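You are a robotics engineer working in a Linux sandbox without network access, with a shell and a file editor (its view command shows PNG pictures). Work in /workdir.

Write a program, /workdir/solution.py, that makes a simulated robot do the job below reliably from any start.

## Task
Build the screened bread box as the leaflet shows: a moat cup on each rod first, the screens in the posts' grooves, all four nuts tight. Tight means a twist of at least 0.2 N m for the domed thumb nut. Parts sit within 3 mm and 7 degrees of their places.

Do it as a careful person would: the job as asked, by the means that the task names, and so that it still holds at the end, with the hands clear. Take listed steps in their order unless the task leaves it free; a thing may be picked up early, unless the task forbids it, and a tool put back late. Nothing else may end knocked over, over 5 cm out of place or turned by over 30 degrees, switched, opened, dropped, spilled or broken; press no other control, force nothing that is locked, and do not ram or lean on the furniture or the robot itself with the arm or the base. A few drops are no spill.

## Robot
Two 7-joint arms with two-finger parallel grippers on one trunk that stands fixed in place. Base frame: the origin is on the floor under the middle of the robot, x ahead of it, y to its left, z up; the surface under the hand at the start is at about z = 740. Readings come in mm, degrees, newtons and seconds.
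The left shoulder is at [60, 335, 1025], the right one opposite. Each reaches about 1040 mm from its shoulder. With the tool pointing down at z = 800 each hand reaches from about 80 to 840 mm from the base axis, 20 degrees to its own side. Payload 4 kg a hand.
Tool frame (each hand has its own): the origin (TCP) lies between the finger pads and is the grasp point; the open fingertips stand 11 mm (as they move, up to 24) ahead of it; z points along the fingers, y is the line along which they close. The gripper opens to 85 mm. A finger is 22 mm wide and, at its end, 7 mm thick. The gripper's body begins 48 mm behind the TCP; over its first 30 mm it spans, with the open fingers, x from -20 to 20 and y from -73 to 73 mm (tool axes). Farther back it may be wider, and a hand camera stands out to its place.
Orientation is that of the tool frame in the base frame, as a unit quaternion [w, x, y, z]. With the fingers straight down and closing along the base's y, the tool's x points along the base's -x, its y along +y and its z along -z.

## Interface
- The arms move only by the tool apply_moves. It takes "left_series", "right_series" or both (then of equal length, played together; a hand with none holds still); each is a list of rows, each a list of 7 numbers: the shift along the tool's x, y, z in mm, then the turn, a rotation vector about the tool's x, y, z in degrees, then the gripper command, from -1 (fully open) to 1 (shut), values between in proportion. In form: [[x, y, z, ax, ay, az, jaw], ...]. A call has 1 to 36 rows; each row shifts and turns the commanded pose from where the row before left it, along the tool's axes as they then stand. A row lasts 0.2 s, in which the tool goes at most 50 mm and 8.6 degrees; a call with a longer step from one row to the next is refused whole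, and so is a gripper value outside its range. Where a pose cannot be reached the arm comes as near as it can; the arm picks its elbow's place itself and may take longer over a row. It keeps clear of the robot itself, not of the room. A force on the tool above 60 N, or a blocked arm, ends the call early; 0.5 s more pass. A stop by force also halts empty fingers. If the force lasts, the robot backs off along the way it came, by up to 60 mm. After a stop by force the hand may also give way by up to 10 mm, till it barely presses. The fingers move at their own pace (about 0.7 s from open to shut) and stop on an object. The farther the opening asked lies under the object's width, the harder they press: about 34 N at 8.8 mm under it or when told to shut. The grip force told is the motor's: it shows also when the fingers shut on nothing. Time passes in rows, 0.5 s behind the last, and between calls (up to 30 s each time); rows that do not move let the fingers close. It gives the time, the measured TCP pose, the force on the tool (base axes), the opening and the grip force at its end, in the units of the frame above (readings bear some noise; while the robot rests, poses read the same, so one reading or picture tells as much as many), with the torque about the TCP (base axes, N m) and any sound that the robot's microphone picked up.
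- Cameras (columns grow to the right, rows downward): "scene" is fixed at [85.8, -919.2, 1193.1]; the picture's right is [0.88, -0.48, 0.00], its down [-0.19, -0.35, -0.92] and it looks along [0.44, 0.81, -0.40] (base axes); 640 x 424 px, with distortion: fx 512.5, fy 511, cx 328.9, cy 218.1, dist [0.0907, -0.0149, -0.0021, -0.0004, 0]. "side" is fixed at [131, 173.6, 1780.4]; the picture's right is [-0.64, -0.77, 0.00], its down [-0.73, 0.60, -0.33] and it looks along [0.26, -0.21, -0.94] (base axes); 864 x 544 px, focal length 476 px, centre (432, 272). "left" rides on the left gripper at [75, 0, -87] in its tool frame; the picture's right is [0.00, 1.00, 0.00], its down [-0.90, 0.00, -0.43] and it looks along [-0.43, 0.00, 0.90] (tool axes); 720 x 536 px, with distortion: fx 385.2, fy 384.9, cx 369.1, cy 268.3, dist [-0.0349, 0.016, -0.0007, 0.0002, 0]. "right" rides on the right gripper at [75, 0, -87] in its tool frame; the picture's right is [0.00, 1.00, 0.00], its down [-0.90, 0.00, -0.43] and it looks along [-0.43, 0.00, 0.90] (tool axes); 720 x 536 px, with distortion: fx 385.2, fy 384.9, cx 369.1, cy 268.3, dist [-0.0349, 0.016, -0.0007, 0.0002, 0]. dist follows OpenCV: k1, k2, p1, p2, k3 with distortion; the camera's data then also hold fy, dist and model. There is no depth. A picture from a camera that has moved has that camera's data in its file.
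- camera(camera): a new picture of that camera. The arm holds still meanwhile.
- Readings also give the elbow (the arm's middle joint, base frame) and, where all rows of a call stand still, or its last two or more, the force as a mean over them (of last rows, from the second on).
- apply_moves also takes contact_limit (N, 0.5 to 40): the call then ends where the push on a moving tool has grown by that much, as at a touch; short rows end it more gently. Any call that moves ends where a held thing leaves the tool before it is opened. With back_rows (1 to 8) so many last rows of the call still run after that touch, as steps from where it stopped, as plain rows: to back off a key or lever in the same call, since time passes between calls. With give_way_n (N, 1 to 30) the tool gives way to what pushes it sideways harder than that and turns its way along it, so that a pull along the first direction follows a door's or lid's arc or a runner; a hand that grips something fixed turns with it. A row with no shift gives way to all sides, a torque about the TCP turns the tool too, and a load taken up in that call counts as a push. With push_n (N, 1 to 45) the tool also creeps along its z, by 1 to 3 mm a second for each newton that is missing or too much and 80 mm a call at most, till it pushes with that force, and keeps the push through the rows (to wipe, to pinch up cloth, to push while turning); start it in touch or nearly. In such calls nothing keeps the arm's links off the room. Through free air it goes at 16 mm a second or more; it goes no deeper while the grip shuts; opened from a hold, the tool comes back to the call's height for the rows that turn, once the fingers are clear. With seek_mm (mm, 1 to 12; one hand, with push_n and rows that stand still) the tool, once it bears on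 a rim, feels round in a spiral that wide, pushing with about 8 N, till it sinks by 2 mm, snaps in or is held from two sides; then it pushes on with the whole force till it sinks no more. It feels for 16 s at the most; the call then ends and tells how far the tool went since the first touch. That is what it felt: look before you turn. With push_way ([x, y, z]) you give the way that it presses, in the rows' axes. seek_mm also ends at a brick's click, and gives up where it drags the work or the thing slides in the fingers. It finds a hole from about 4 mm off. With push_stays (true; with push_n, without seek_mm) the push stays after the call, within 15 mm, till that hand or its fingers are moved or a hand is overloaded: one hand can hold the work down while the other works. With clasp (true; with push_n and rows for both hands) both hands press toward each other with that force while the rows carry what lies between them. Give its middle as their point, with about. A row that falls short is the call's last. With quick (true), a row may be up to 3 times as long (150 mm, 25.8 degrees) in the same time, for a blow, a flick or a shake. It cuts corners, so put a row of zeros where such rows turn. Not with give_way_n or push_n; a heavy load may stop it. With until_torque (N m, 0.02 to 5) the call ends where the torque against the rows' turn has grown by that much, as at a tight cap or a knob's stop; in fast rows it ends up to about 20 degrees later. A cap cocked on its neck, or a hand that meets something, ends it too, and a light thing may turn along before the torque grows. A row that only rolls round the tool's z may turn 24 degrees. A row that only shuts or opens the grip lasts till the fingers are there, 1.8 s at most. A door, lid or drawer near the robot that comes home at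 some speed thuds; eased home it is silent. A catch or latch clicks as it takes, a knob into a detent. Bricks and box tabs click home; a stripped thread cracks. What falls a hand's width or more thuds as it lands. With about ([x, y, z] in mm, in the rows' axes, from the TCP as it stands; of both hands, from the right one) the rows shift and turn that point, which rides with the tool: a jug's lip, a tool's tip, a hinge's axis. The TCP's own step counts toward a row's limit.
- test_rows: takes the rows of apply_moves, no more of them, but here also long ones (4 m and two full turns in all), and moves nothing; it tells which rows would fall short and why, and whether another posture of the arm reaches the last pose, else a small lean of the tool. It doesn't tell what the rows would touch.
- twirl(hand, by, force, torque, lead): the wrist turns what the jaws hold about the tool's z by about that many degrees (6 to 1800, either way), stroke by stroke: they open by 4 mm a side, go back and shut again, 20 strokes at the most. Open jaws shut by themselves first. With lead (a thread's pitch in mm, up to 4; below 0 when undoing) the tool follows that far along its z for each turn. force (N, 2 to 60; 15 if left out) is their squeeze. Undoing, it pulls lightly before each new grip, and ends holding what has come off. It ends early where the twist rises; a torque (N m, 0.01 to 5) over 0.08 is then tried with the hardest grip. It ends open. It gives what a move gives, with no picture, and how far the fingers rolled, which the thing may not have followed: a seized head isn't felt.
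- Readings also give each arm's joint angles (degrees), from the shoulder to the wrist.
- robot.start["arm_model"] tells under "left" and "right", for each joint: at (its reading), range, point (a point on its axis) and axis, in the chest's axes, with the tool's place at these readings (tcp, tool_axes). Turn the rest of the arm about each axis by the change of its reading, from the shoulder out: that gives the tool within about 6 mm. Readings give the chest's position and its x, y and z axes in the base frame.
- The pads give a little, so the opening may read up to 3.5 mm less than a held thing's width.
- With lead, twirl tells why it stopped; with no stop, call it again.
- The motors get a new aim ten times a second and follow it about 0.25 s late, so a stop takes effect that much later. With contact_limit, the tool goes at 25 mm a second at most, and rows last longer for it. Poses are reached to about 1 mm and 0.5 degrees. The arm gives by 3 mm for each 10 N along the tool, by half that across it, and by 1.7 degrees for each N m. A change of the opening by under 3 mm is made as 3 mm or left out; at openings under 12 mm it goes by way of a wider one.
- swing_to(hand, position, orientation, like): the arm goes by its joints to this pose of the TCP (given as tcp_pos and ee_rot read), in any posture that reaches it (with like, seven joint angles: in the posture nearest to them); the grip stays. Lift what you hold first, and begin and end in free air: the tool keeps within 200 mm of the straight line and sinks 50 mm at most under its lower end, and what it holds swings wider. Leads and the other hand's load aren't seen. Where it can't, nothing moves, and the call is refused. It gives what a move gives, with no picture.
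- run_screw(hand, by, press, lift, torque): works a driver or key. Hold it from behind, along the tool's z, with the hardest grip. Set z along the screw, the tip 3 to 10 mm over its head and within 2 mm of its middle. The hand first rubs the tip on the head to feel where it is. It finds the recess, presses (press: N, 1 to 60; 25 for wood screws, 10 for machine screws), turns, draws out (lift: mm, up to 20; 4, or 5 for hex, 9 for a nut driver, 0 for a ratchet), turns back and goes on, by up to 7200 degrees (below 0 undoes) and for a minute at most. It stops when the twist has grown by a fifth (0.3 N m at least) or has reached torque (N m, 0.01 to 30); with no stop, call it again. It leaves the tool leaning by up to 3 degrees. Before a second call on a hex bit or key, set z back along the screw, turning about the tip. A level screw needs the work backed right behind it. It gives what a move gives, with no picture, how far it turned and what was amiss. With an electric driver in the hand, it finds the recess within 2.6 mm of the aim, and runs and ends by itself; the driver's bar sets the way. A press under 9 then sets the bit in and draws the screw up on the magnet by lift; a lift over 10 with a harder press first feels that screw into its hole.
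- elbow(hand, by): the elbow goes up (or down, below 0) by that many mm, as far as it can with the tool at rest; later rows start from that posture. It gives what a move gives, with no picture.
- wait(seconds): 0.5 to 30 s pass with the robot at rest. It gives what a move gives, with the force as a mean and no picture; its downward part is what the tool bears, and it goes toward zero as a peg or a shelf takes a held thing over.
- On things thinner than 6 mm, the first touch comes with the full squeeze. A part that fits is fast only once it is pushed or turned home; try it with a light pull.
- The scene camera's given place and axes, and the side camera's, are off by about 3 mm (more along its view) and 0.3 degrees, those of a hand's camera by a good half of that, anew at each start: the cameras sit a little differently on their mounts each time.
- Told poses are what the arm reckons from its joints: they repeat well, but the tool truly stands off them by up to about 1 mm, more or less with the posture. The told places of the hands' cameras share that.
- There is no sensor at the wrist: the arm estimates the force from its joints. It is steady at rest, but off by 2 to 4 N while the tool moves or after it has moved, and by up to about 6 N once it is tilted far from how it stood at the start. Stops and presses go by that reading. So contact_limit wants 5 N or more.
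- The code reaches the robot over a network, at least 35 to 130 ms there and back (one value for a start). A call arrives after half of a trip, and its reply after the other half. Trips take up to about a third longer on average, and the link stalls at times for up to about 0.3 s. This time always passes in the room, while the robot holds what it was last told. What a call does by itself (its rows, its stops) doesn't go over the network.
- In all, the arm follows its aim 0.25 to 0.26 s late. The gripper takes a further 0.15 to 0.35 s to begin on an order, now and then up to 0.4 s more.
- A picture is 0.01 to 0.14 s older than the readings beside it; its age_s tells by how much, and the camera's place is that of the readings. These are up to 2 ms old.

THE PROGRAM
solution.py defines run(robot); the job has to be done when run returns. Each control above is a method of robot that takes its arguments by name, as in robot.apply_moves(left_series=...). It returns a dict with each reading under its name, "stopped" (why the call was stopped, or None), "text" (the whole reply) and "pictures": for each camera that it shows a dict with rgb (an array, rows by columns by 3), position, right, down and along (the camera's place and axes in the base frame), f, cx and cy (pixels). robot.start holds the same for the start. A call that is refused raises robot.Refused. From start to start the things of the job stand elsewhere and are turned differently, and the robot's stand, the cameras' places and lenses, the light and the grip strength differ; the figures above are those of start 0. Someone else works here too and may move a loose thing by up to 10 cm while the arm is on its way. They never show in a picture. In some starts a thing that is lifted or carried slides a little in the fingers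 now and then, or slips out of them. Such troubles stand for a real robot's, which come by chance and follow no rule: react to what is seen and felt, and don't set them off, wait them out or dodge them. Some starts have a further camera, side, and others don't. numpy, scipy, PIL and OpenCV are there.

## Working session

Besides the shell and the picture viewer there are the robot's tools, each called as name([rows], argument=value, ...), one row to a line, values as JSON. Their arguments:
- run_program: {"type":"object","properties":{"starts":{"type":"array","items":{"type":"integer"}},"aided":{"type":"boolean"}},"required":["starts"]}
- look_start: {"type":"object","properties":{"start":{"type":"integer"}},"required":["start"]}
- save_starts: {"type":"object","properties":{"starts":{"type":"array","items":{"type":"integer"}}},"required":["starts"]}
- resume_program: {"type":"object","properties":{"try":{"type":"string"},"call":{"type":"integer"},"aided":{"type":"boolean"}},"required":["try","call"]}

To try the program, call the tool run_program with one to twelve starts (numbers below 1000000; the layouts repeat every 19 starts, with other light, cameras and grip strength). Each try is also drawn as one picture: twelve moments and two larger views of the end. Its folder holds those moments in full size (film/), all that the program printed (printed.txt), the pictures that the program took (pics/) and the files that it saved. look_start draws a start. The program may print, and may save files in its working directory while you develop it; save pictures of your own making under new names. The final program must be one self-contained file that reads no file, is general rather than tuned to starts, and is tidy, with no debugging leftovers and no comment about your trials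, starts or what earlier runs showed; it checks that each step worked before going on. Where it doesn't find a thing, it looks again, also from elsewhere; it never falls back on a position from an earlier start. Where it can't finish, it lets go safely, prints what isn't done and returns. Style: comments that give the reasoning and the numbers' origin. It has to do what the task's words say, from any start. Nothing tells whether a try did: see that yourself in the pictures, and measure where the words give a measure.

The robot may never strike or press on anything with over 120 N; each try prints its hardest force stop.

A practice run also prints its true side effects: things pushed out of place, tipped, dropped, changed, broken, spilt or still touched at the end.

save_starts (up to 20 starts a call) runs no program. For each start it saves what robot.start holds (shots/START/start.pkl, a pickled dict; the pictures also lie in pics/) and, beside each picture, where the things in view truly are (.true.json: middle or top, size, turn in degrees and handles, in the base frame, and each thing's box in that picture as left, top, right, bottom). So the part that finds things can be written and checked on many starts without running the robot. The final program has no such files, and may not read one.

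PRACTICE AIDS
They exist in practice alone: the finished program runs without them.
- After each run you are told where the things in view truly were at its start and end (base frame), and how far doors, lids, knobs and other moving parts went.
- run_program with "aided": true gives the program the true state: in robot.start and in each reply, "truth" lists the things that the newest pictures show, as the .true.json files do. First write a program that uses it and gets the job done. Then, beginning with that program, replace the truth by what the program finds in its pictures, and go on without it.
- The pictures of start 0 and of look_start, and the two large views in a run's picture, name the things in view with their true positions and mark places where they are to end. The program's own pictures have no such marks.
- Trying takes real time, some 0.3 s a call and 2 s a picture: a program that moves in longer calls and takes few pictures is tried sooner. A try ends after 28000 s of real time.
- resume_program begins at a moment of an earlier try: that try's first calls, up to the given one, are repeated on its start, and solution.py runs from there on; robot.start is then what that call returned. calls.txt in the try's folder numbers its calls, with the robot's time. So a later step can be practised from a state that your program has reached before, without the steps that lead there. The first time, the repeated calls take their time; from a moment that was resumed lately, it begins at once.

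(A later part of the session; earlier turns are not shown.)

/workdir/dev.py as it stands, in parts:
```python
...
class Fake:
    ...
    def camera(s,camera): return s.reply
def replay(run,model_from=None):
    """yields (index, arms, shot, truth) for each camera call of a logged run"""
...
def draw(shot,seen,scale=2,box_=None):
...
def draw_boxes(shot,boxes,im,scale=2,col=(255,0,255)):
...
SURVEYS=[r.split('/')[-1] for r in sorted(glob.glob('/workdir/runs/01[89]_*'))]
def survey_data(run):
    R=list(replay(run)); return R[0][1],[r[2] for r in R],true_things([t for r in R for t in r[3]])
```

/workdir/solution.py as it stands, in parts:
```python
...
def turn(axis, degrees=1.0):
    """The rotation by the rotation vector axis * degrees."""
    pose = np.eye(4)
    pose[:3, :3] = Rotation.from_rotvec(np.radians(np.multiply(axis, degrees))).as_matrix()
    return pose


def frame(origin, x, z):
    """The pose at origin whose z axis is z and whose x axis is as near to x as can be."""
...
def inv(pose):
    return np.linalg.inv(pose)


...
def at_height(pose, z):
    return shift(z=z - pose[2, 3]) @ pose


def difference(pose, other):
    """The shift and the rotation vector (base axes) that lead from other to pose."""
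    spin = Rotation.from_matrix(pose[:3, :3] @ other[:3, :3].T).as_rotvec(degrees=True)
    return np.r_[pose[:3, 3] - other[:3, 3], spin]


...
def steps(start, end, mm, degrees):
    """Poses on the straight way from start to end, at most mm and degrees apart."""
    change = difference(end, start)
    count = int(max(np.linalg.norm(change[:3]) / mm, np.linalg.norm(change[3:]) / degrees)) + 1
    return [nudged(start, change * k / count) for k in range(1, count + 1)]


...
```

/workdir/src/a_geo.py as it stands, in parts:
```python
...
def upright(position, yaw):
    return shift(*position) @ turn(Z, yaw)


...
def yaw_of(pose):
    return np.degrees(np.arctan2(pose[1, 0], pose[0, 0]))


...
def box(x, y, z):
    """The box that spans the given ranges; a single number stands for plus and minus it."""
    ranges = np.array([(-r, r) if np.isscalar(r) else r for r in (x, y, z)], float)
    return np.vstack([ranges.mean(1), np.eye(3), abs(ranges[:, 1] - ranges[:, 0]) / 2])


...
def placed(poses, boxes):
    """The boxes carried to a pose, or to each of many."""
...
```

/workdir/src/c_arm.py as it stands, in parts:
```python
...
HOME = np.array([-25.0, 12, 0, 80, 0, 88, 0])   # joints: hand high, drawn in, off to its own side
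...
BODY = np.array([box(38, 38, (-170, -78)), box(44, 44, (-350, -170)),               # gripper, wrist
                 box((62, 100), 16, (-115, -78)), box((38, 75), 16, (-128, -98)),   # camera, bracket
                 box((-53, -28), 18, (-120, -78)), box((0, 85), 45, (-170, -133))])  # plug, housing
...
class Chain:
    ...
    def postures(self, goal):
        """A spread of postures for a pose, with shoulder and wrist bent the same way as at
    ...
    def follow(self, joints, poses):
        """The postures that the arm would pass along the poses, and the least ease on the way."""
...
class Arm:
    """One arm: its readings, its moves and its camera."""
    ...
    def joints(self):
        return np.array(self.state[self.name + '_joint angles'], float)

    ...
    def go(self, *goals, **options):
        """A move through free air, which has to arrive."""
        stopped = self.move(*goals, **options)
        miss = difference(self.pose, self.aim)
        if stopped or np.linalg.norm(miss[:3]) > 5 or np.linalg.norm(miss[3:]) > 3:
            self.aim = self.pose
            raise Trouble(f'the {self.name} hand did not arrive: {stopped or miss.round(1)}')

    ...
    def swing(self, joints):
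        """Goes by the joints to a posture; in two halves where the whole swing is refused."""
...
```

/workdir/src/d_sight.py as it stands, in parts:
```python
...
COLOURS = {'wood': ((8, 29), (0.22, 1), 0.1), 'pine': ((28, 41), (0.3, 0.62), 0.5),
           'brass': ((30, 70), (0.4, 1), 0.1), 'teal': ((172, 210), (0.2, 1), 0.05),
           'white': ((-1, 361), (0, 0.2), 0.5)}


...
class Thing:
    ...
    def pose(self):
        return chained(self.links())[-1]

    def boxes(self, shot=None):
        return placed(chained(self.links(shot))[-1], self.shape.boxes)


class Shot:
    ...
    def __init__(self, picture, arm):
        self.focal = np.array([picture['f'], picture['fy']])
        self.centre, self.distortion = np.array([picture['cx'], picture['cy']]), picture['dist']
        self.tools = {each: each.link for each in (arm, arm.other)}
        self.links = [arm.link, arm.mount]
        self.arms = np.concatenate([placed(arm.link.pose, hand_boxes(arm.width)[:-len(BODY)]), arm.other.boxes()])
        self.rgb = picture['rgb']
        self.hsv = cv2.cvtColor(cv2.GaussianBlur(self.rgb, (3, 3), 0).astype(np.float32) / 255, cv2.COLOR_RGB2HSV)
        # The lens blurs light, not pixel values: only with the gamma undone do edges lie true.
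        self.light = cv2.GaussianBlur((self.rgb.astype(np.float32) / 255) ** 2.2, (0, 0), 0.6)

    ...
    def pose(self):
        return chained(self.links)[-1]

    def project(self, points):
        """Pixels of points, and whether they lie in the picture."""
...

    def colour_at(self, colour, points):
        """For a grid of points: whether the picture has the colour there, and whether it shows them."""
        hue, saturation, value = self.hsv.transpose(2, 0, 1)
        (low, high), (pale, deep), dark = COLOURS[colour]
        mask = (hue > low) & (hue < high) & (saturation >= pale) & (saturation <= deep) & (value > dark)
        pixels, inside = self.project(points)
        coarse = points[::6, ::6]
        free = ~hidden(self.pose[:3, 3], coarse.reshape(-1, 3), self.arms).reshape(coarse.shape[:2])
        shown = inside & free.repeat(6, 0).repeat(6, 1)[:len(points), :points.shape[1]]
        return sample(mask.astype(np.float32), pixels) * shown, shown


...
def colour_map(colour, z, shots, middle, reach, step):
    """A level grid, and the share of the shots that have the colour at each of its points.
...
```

View /workdir/v1.png

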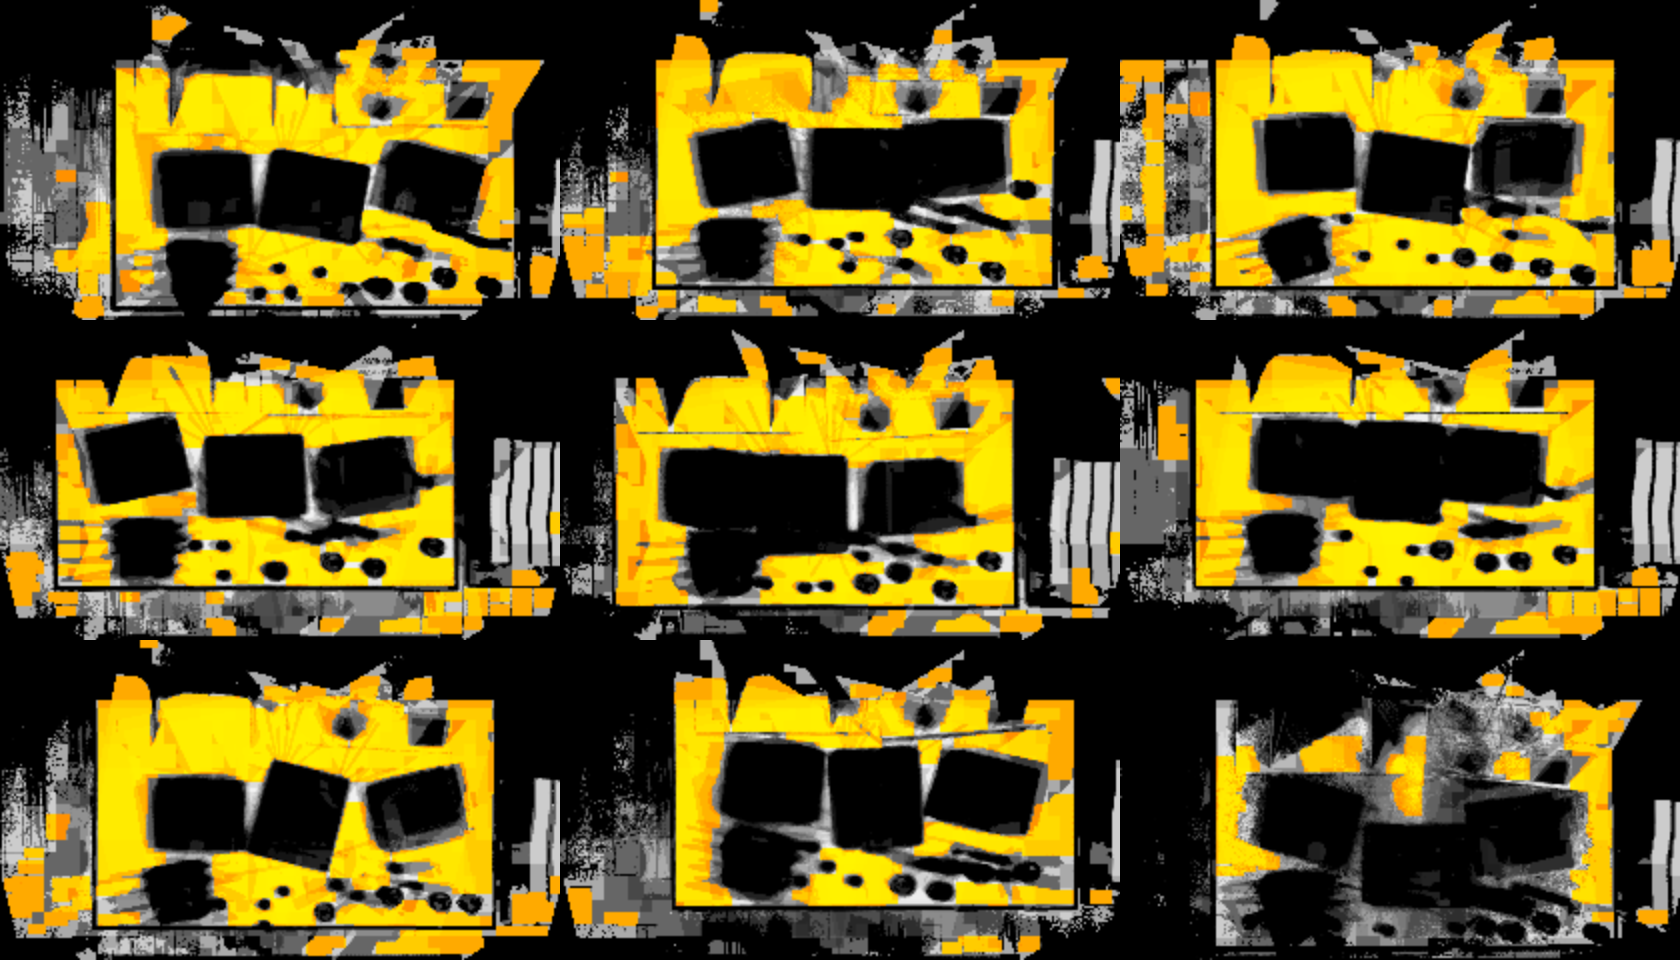

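```bash
cd /workdir && cat > t2.py <<'E'
from dev import *
for run in SURVEYS:
    arms,shots,T=survey_data(run)
    o=[]
    for s in shots:
        h,sa,v=s.hsv.transpose(2,0,1); m=(h>50)&(h<150)&(sa>.07)&(sa<.3)&(v>.3)
        c=s.rgb[m].astype(float); o.append((np.median(c[:,0]/c[:,1]),np.median(c[:,2]/c[:,1]),np.median(c[:,1])/255,m.mean()))
    o=np.array(o); print(run,o[:6].mean(0),o[:6].std(0),o[6:].mean(0),o[6:].std(0))
E
python t2.py
```

```text
018_start20 [0.9  0.85 0.65 0.29] [0.   0.   0.03 0.07] [0.86 0.87 0.63 0.4 ] [0.   0.   0.04 0.03]
018_start21 [0.9  0.86 0.61 0.3 ] [0.   0.   0.03 0.03] [0.9  0.88 0.62 0.3 ] [0.   0.   0.03 0.05]
018_start22 [0.89 0.86 0.64 0.3 ] [0.   0.   0.02 0.05] [0.94 0.82 0.67 0.36] [0.   0.   0.05 0.04]
018_start24 [0.87 0.87 0.61 0.34] [0.   0.   0.02 0.03] [0.91 0.85 0.47 0.31] [0.   0.01 0.02 0.05]
018_start25 [0.9  0.85 0.75 0.31] [0.   0.   0.02 0.06] [0.87 0.85 0.68 0.37] [0.   0.   0.04 0.03]
018_start26 [0.89 0.82 0.57 0.32] [0.   0.   0.03 0.06] [0.88 0.86 0.51 0.33] [0.   0.   0.02 0.05]
018_start27 [0.9  0.85 0.64 0.31] [0.   0.   0.02 0.05] [0.88 0.86 0.64 0.32] [0.   0.   0.03 0.05]
018_start28 [0.88 0.85 0.6  0.32] [0.   0.   0.01 0.04] [0.9  0.85 0.59 0.37] [0.   0.   0.03 0.05]
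018_start29 [0.9  0.88 0.59 0.29] [0.   0.   0.02 0.04] [0.89 0.88 0.67 0.31] [0.01 0.   0.05 0.04]
018_start30 [0.86 0.9  0.59 0.28] [0.   0.   0.02 0.04] [0.86 0.89 0.54 0.28] [0.   0.   0.05 0.04]
019_start23 [0.88 0.86 0.63 0.3 ] [0.   0.   0.03 0.04] [0.92 0.86 0.62 0.35] [0.   0.   0.05 0.04]
019_start31 [0.9  0.85 0.65 0.25] [0.   0.   0.03 0.05] [0.91 0.86 0.72 0.29] [0.   0.   0.06 0.04]
019_start33 [0.87 0.85 0.68 0.35] [0.   0.   0.02 0.06] [0.88 0.86 0.68 0.35] [0.   0.   0.04 0.03]
019_start34 [0.9  0.89 0.56 0.29] [0.   0.   0.01 0.05] [0.87 0.89 0.62 0.33] [0.   0.   0.03 0.05]
019_start35 [0.89 0.86 0.57 0.28] [0.   0.   0.03 0.05] [0.93 0.84 0.54 0.34] [0.   0.   0.02 0.02]
019_start36 [0.87 0.91 0.7  0.28] [0.   0.   0.04 0.02] [0.88 0.89 0.68 0.3 ] [0.   0.   0.05 0.04]
019_start37 [0.91 0.81 0.61 0.3 ] [0.01 0.   0.02 0.05] [0.92 0.79 0.64 0.35] [0.   0.   0.03 0.03]
```

```bash
cd /workdir && python - <<'E'
s=open('src/d_sight.py').read()
s=s.replace('''        self.hsv = cv2.cvtColor(cv2.GaussianBlur(self.rgb, (3, 3), 0).astype(np.float32) / 255, cv2.COLOR_RGB2HSV)
''','')
s=s.replace('''    def colour_at(self, colour, points):
        """For a grid of points: whether the picture has the colour there, and whether it shows them."""
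        hue, saturation, value = self.hsv.transpose(2, 0, 1)
        (low, high), (pale, deep), dark = COLOURS[colour]
        mask = (hue > low) & (hue < high) & (saturation >= pale) & (saturation <= deep) & (value > dark)
''','''    def colour_at(self, colour, points):
        """For a grid of points: whether the picture has the colour there, and whether it shows them."""
        rgb = cv2.GaussianBlur(self.rgb, (3, 3), 0).astype(np.float32) / 255
        table = rgb[coloured(rgb, 'table')][::20]
        if len(table) > 1000:        # the table top serves to take out the camera's colour cast
            rgb *= TABLE_TINT / np.median(table / table[:, 1:2], 0)
        mask = coloured(rgb, colour)
''')
s=s.replace("""           'white': ((-1, 361), (0, 0.2), 0.5)}
""","""           'card': ((10, 72), (0, 0.25), 0.3), 'table': ((50, 145), (0.07, 0.3), 0.3)}
TABLE_TINT = np.array([0.89, 1, 0.86])     # red, green and blue of the table top, mean of many cameras


def coloured(rgb, colour):
    hue, saturation, value = cv2.split(cv2.cvtColor(rgb, cv2.COLOR_RGB2HSV))
    (low, high), (pale, deep), dark = COLOURS[colour]
    return (hue > low) & (hue < high) & (saturation >= pale) & (saturation <= deep) & (value > dark)
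""")
open('src/d_sight.py','w').write(s)
E
cat > t2.py <<'E'
from dev import *
out=[]
for run in SURVEYS[::2]:
    arms,shots,T=survey_data(run)
    g,m=colour_map('card',743,shots,(600,0),(400,700),5)
    im=cv2.cvtColor((m*255).astype(np.uint8),cv2.COLOR_GRAY2BGR)
    op=cv2.morphologyEx((m>.45).astype(np.uint8),cv2.MORPH_OPEN,np.ones((3,9),np.uint8))
    im[op>0,2]=255; im[op>0,0]=0
    out.append(cv2.resize(im[::-1,::-1],None,fx=2,fy=2))
cv2.imwrite('v1.png',np.vstack([np.hstack(out[i:i+3]) for i in(0,3,6)]))
E
python t2.py
```

```text
(no output)
```

View /workdir/v1.png

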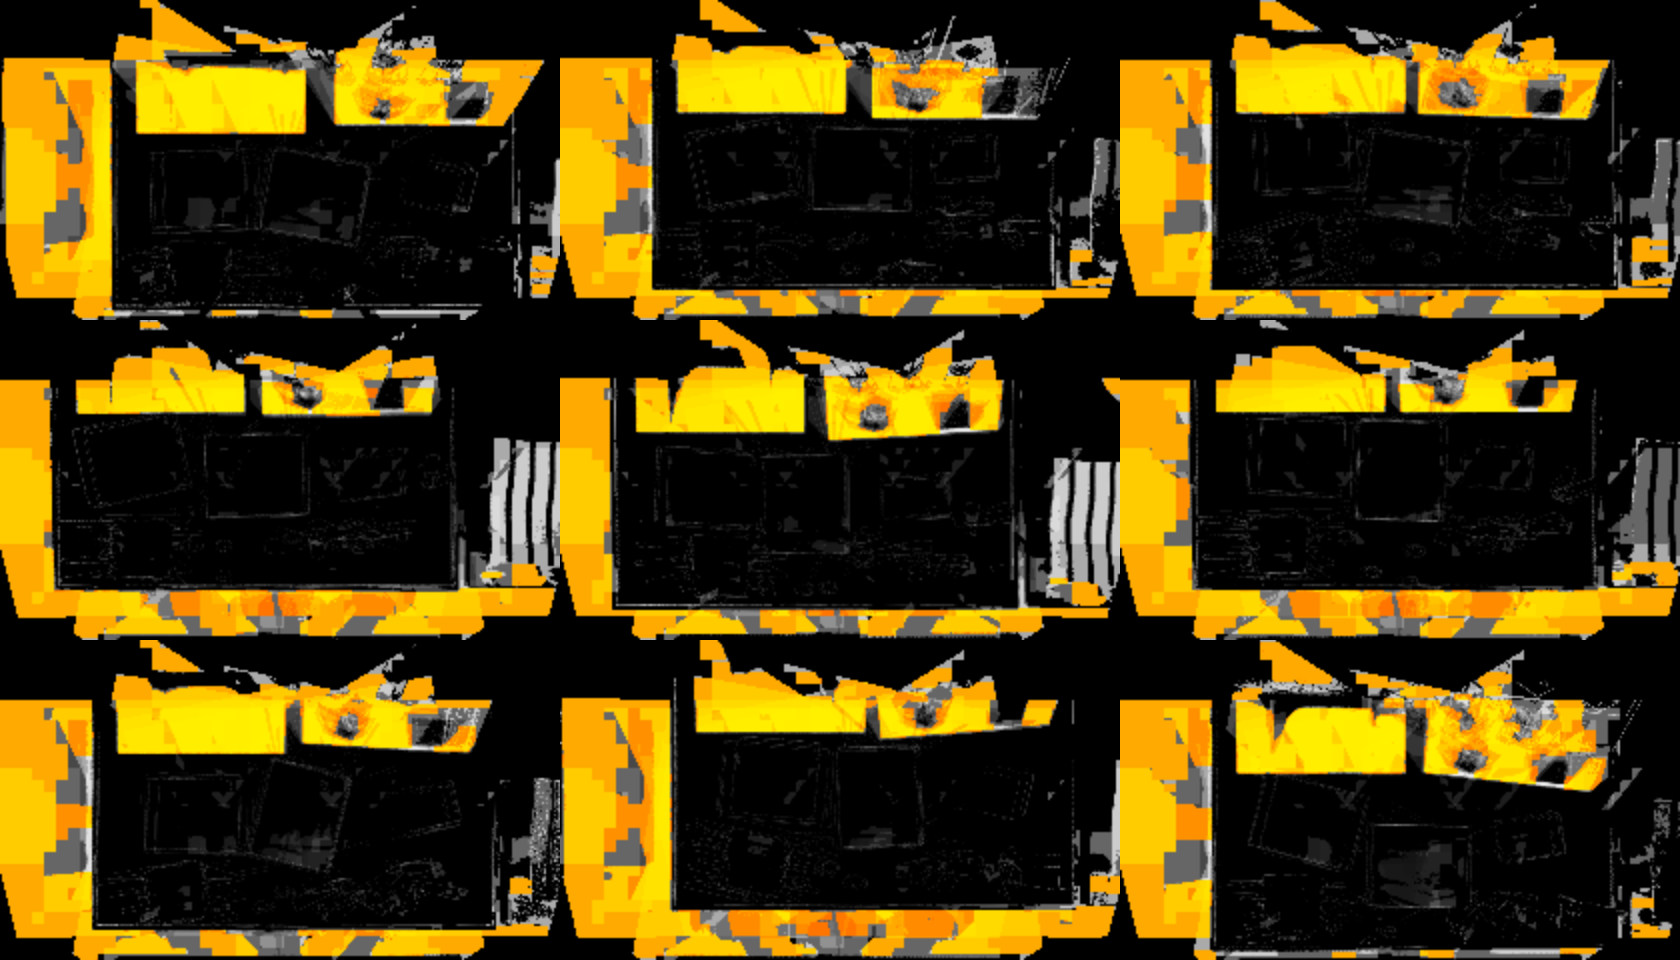

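```bash
cd /workdir && cat exp/floor2.py | head -60; grep -h -i "stopped\|line" runs/015_start0/printed.txt | cut -c1-260 | sort | uniq -c | sort -rn | head -8
```

```text
def run(robot):
    b=Bot(robot); h='left'; cam=1
    P=np.array([511,-41,788.]); c=P; u=hdir(-90)
    S=lambda phi,a=-89.5:side(a,phi,cam)
    p0=np.array([510.2,61,0])
    b.go(h,up(p0,940),S(0))
    r=robot.camera(camera='right'); t=near(r,'floor',c)
    p0=p0+up(P-t['centre'],0)+[0.3,0,0]; b.go(h,up(p0,935)); r=robot.camera(camera='right'); t=near(r,'floor',c)
    r=b.go(h,up(p0,905),step=2,contact_limit=6)
    r=robot.camera(camera='right'); t=near(r,'floor',c); near(r,'plinth',c); robot.camera(camera='left')
    if b.last['stopped']: return
    r=b.go(h,up(p0,830),step=5,contact_limit=8)
    r=robot.camera(camera='right'); t=near(r,'floor',c); near(r,'plinth',c); robot.camera(camera='left')
    e=up(p0,788); e[1]=64; s=24-(p0[1]-64)
    for hh,phi,w in ((30,4,0),(18,4,0),(17,10,19),(12,16,25),(6,22,30),(0,26,34),(-5,26,34)):
        b.go(h,stcp(e+hh*Z,S(phi),max(w,13),s,24-(max(w,13)-13)*3/23),S(phi),w=w,step=3,ang=2,contact_limit=10)
        r=robot.camera(camera='right'); t=near(r,'floor',c); near(r,'plinth',c)
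        if hh in(18,0): robot.camera(camera='left')
    b.go(h,b.cmd[h][0]-S(26)[:,2]*40,step=8)
    b.go(h,b.cmd[h][0]-u*30+200*Z)
    r=robot.camera(camera='right'); t=near(r,'floor',c); near(r,'plinth',c)
```

```bash
cd /workdir && cat > t2.py <<'E'
from dev import *
arms,shots,T=survey_data(SURVEYS[0])
seen=fit(T,shots,blurs=(4,2.5,1.5,1))
S=[t for t in T if 'screen' in t.shape.name]
c=np.mean([t.pose[:3,3] for t in S],0); R=upright((*c[:2],740),yaw_of(S[0].pose))
rack=placed(R,np.array([box(43,70,(0,6)),box((30,43),70,(0,45)),box((-43,-30),70,(0,45))]))
ims=[]
for k in 0,1,2,5:
    s=shots[k]; im=draw(s,[],3); draw_boxes(s,rack,im,3); px=s.project(c[None])[0][0]*3
    x,y=int(np.clip(px[0]-350,0,2160-700)),int(np.clip(px[1]-300,0,1608-600)); ims.append(im[y:y+600,x:x+700])
cv2.imwrite('v1.png',np.vstack([np.hstack(ims[:2]),np.hstack(ims[2:])]))
# hands seen by the other camera
E
python t2.py; ls runs/017_start0 runs/016_start0
```

```text
runs/016_start0:
calls.txt
film
film.png
log.pkl
pics
printed.txt
solution.py

runs/017_start0:
calls.txt
film
film.png
log.pkl
pics
printed.txt
solution.py
```

View /workdir/v1.png

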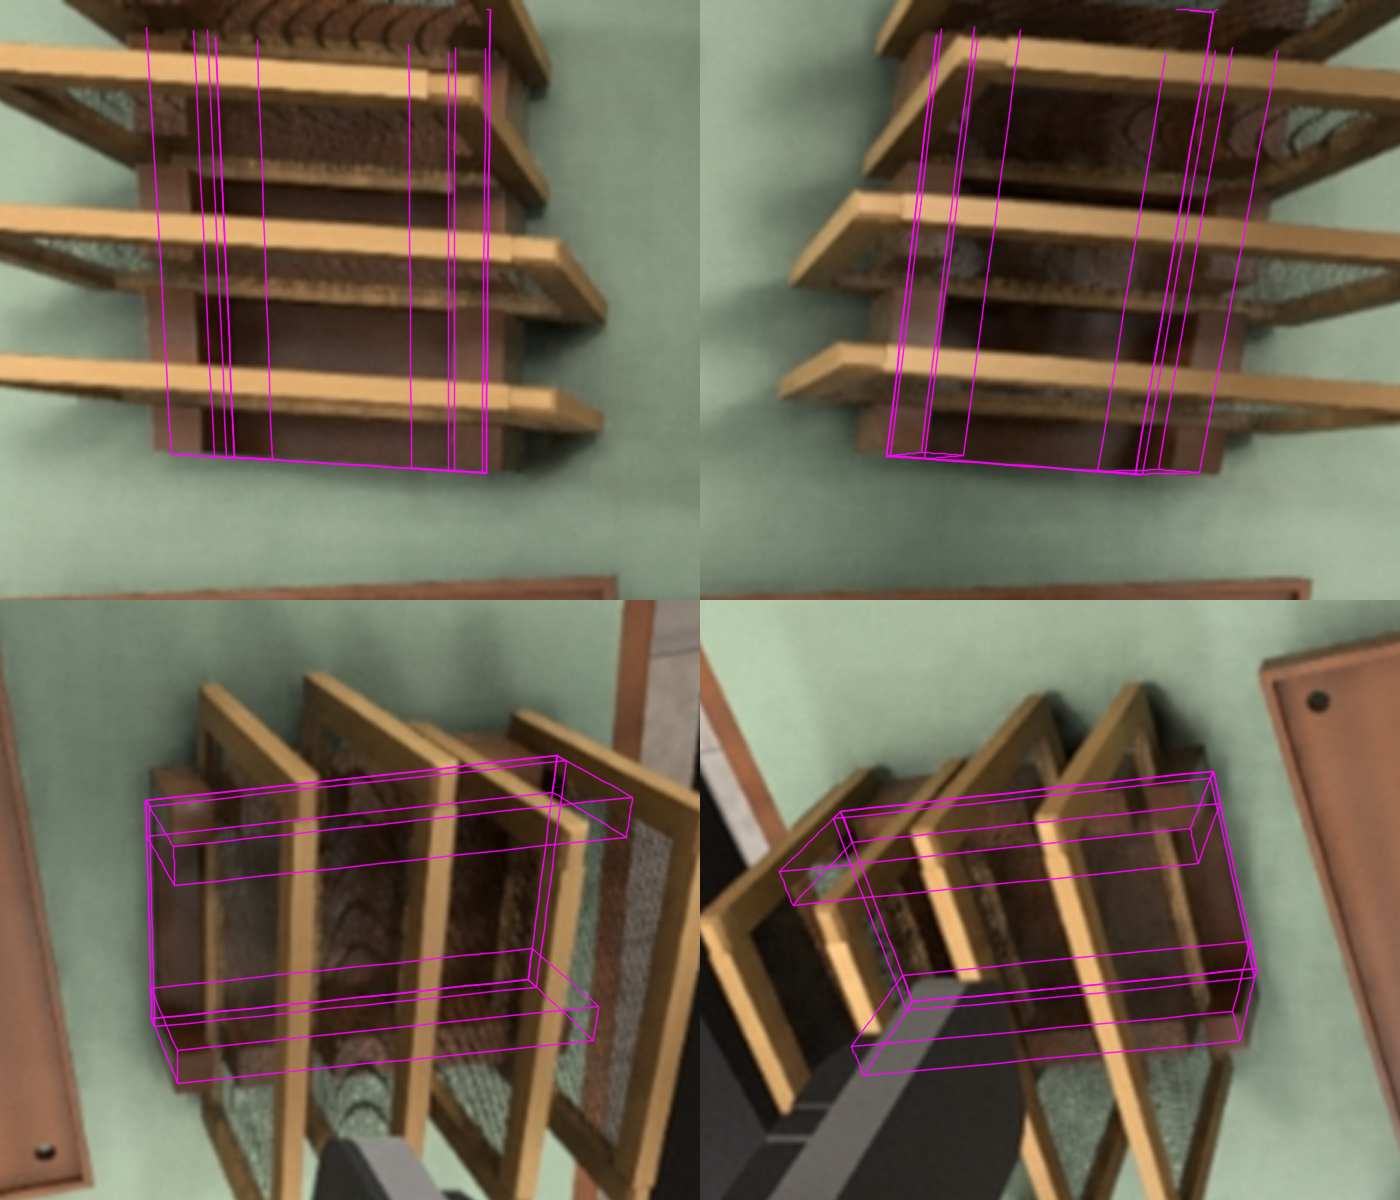

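```bash
cd /workdir && cat > t2.py <<'E'
from dev import *
ims=[]
for run,names in ('013_start0',('131_right','147_right')),('016_start0',('322_right','361_right')),('008_start0',('009_right',)),('017_start0',('021_right',)):
    try:
      for i,arms,s,tr in replay(run):
        if any(n in s.file for n in names):
            im=draw(s,[],1); draw_boxes(s,s.arms[:11],im,1,(0,255,255)); draw_boxes(s,s.arms[11:] if False else s.arm.other.boxes(),im,1); ims.append(im)
    except Exception as e: print(run,e)
while len(ims)%2: ims.append(ims[0]*0)
cv2.imwrite('v1.png',np.vstack([np.hstack(ims[i:i+2]) for i in range(0,len(ims),2)]))
E
python t2.py
```

```text
(no output)
```

View /workdir/v1.png

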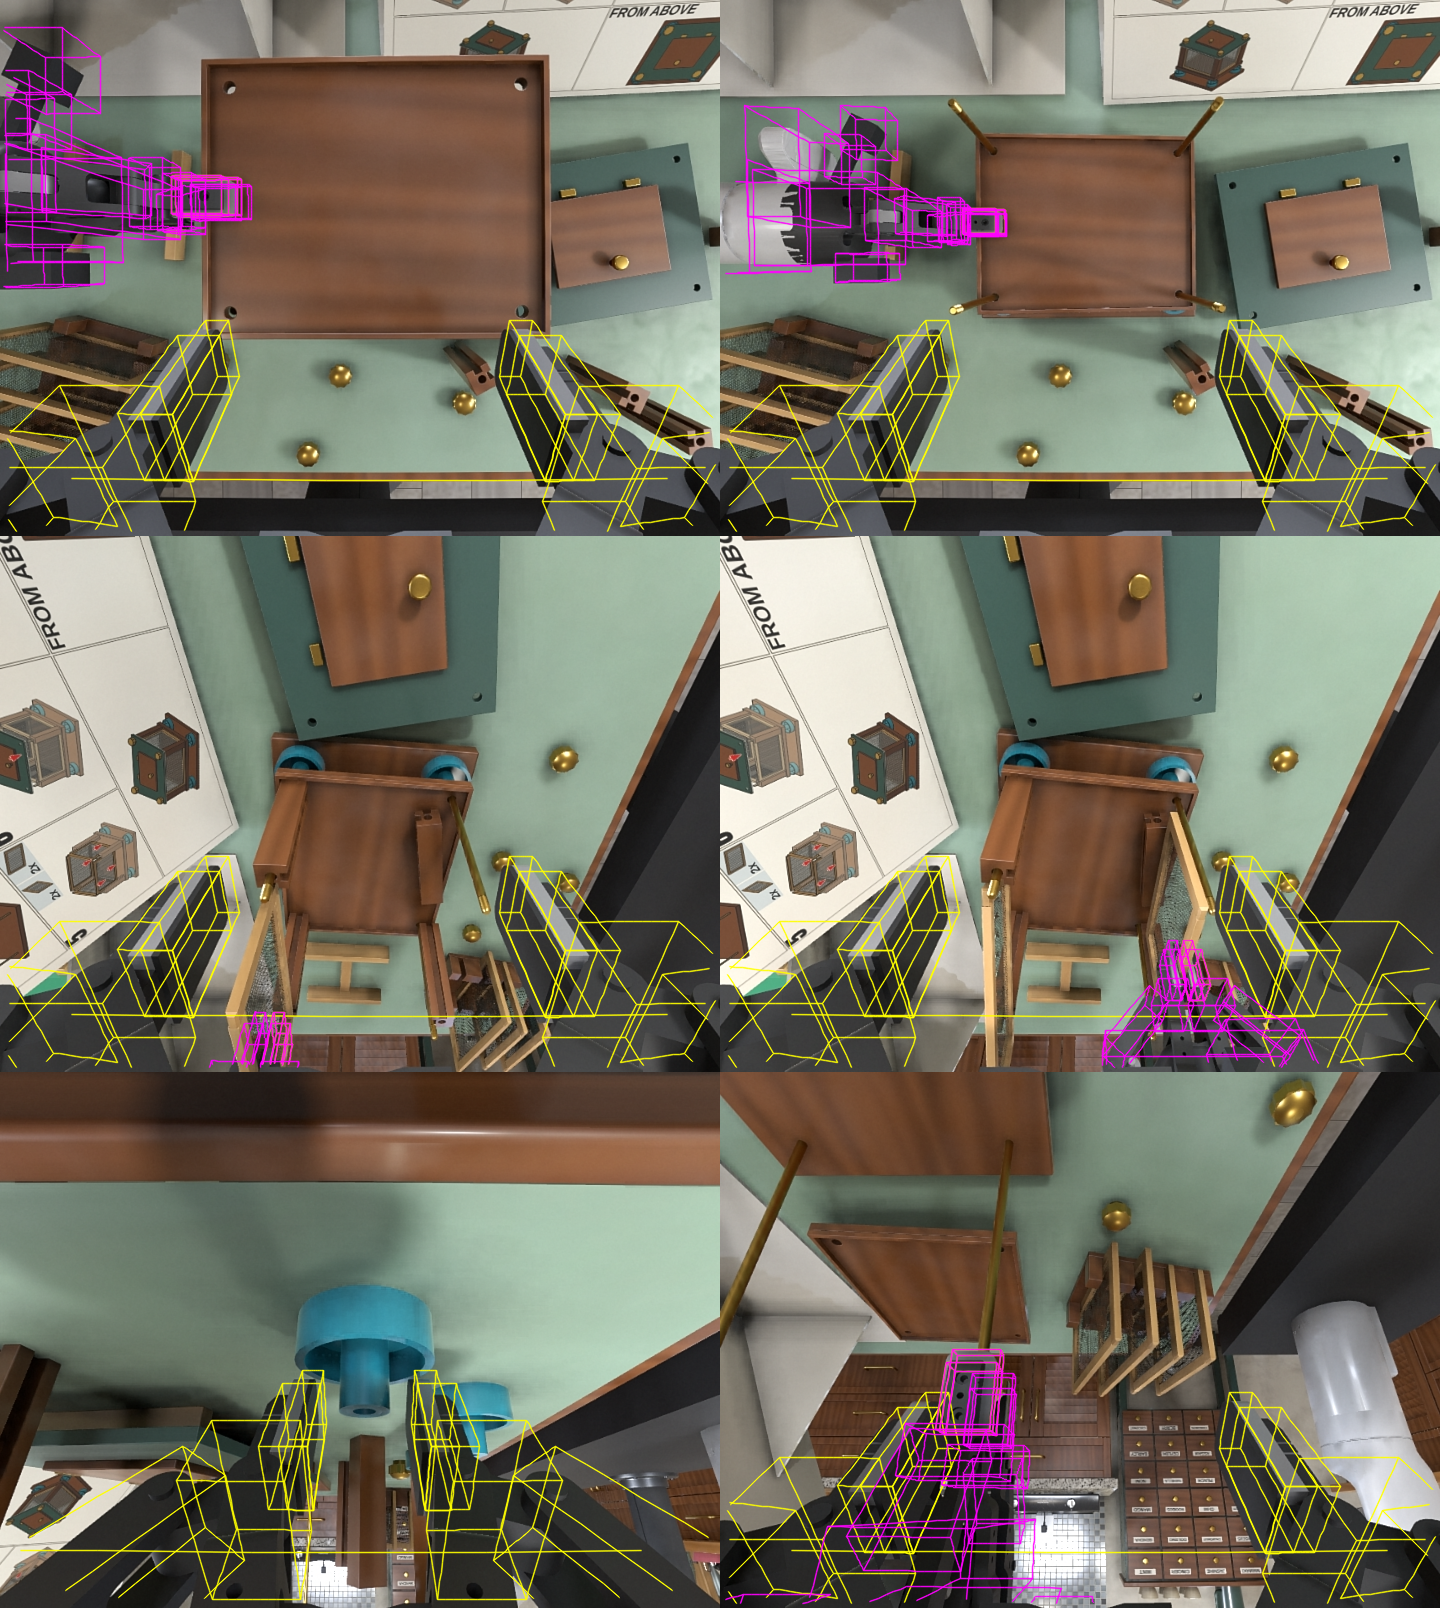

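```bash
cd /workdir && sed -i 's/box((62, 100), 16, (-115, -78))/box((62, 106), 16, (-115, -76))/' src/c_arm.py && cat > exp/trunk.py <<'E'
def run(robot):
    state=dict(robot.start); arms=[Arm(robot,n,state) for n in('left','right')]
    arms[0].other,arms[1].other=arms[1],arms[0]
    for a in arms:
        p=a.pose; p[:3,3]=min(p[0,3],480),a.side*max(a.side*p[1,3],200),max(p[2,3],1080)
        a.go(at_height(a.pose,max(1030,a.pose[2,3])),p)
    for a in arms: a.swing(HOME)
    a=arms[0]
    for cam in 1,-1:
        P=lambda x,y,z,yaw:frame((x,y,z),cam*np.cross(Z,turn(Z,yaw)[:3,0]),turn(Z,yaw)[:3,0])
        S=P(560,100,1050,-40)
        q=a.chain.postures(S)
        G=P(430,50,820,0)
        tr,e=a.chain.follow(q,steps(S,at_height(G,950),30,6)+steps(at_height(G,950),G,30,6)); k=np.argmax(e)
        print(cam,len(q),e.max().round(),q[k].round(),tr[-1,k].round())
        a.swing(q[k])
        for x,y,yaw in (510,0,0),(465,53,0),(427,83,0),(453,-78,-14),(495,-98,0),(400,0,0),(427,95,-20),(453,-66,-34),(400,0,-30):
            G=P(x,y,812,yaw); poses=[a.aim]+steps(a.aim,at_height(G,950),60,8)+steps(at_height(G,950),G,25,6)
            rows=[[*map(float,difference(inv(u)@v,np.eye(4))),-1] for u,v in zip(poses,poses[1:])]
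            r=robot.test_rows(left_series=rows)
            tr,e=a.chain.follow(a.joints[None],poses)
            print((x,y,yaw),len(rows),e.round(),r['text'][:330].replace('\n',' '))
        robot.camera(camera='scene')
        a.swing(HOME)
E
cat src/*.py exp/trunk.py > solution.py
```

```text
(no output)
```

run_program(starts=[0])

```text
start 0: the program ran to its end; ended at 54 s after 28 calls; force stops 0; side effects: none; picture: runs/020_start0/film.png
truly, at the start (base frame, mm): bread box plinth middle [510.0, -40.0, 831.0], turned -90.0 degrees; rimmed floor board middle [541.0, 231.0, 768.0], turned -94.0 degrees; green roof board middle [501.0, -295.0, 769.0], turned -81.0 degrees; moat cup middle [293.0, -211.0, 756.0], turned -91.0 degrees; grooved post middle [371.0, -141.0, 792.0], turned -62.0 degrees; moat cup middle [285.0, -281.0, 756.0], turned -95.0 degrees; grooved post middle [354.0, -276.0, 792.0], turned 65.0 degrees; moat cup middle [300.0, -391.0, 756.0], turned -90.0 degrees; grooved post middle [315.0, -335.0, 792.0], turned 7.0 degrees; moat cup middle [355.0, -477.0, 756.0], turned 70.0 degrees; grooved post middle [504.0, -446.0, 792.0], turned -178.0 degrees; long fly screen middle [383.0, 245.0, 798.0], turned -105.0 degrees; long fly screen middle [350.0, 254.0, 798.0], turned -105.0 degrees; short fly screen middle [317.0, 263.0, 798.0], turned -105.0 degrees; short fly screen middle [284.0, 271.0, 798.0], turned -105.0 degrees; domed thumb nut middle [348.0, -10.0, 750.0], turned -51.0 degrees
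truly, at the end (base frame, mm): bread box plinth middle [510.0, -40.0, 831.0], turned -90.0 degrees; rimmed floor board middle [541.0, 231.0, 768.0], turned -94.0 degrees; green roof board middle [501.0, -295.0, 769.0], turned -81.0 degrees; moat cup middle [293.0, -211.0, 756.0], turned -91.0 degrees; grooved post middle [371.0, -141.0, 792.0], turned -62.0 degrees; moat cup middle [285.0, -281.0, 756.0], turned -95.0 degrees; grooved post middle [354.0, -276.0, 792.0], turned 65.0 degrees; moat cup middle [300.0, -391.0, 756.0], turned -90.0 degrees; grooved post middle [315.0, -335.0, 792.0], turned 7.0 degrees; moat cup middle [355.0, -477.0, 756.0], turned 70.0 degrees; grooved post middle [504.0, -446.0, 792.0], turned -178.0 degrees; long fly screen middle [383.0, 245.0, 798.0], turned -105.0 degrees; long fly screen middle [350.0, 254.0, 798.0], turned -105.0 degrees; short fly screen middle [317.0, 263.0, 798.0], turned -105.0 degrees; short fly screen middle [284.0, 271.0, 798.0], turned -105.0 degrees; domed thumb nut middle [348.0, -10.0, 750.0], turned -51.0 degrees
12 [-50.] left hand would fall short: row 1, 2, 3, 4, 5, 6 (row 1: joint 4 at its end (1 is at the shoulder); short by 9.0 mm and 2.0 degrees; another posture of the arm reaches the last pose)
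(427, 95, -20) 9 [-47.] left hand would fall short: row 1, 2, 3, 4, 5, 6, 7, 8, 9 (row 1: joint 4 at its end (1 is at the shoulder); short by 29.0 mm and 3.0 degrees; another posture of the arm reaches the last pose)
(453, -66, -34) 10 [-9.] every row is in reach
(400, 0, -30) 10 [-32.] left hand would fall short: row 1, 2, 3, 4, 5, 6, 7, 8, 9, 10 (row 1: joint 4 at its end (1 is at the shoulder); short by 17.0 mm and 1.0 degrees; another posture of the arm reaches the last pose)
-1 24 -44.0 [ -28.   49.  -50.  140. -154.   70.  -60.] [  33.  104.  -52.  124. -205.  156.  -62.]
(510, 0, 0) 12 [-38.] left hand would fall short: row 5, 6 (row 5: joint 2, 6 at its end (1 is at the shoulder); short by 16.0 mm and 4.0 degrees; another posture of the arm reaches the last pose)
(465, 53, 0) 12 [-39.] left hand would fall short: row 2, 3, 4, 5, 6 (row 2: joint 4 at its end (1 is at the shoulder); short by 25.0 mm and 7.0 degrees; another posture of the arm reaches the last pose)
(427, 83, 0) 12 [-51.] left hand would fall short: row 1, 2, 3, 4, 5, 6 (row 1: joint 4 at its end (1 is at the shoulder); short by 7.0 mm and 2.0 degrees; another posture of the arm reaches the last pose)
(453, -78, -14) 10 [-32.] left hand would fall short: row 4, 5, 6, 7, 8, 9, 10 (row 4: joint 2, 6 at its end (1 is at the shoulder); short by 39.0 mm and 4.0 degrees; another posture of the arm reaches the last pose)
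(495, -98, 0) 12 [-41.] left hand would fall short: row 2, 3, 4, 5, 6 (row 2: joint 4, 5 at its end (1 is at the shoulder); short by 28.0 mm and 5.0 degrees; another posture of the arm reaches the last pose)
(400, 0, 0) 12 [-46.] left hand would fall short: row 1, 2, 3, 4, 5, 6 (row 1: joint 4 at its end (1 is at the shoulder); short by 9.0 mm and 2.0 degrees; another posture of the arm reaches the last pose)
(427, 95, -20) 9 [-47.] left hand would fall short: row 1, 2, 3, 4, 5, 6, 7, 8, 9 (row 1: joint 4 at its end (1 is at the shoulder); short by 29.0 mm and 3.0 degrees; another posture of the arm reaches the last pose)
(453, -66, -34) 10 [-8.] every row is in reach
(400, 0, -30) 10 [-32.] left hand would fall short: row 1, 2, 3, 4, 5, 6, 7, 8, 9, 10 (row 1: joint 4 at its end (1 is at the shoulder); short by 17.0 mm and 1.0 degrees; another posture of the arm reaches the last pose)
```

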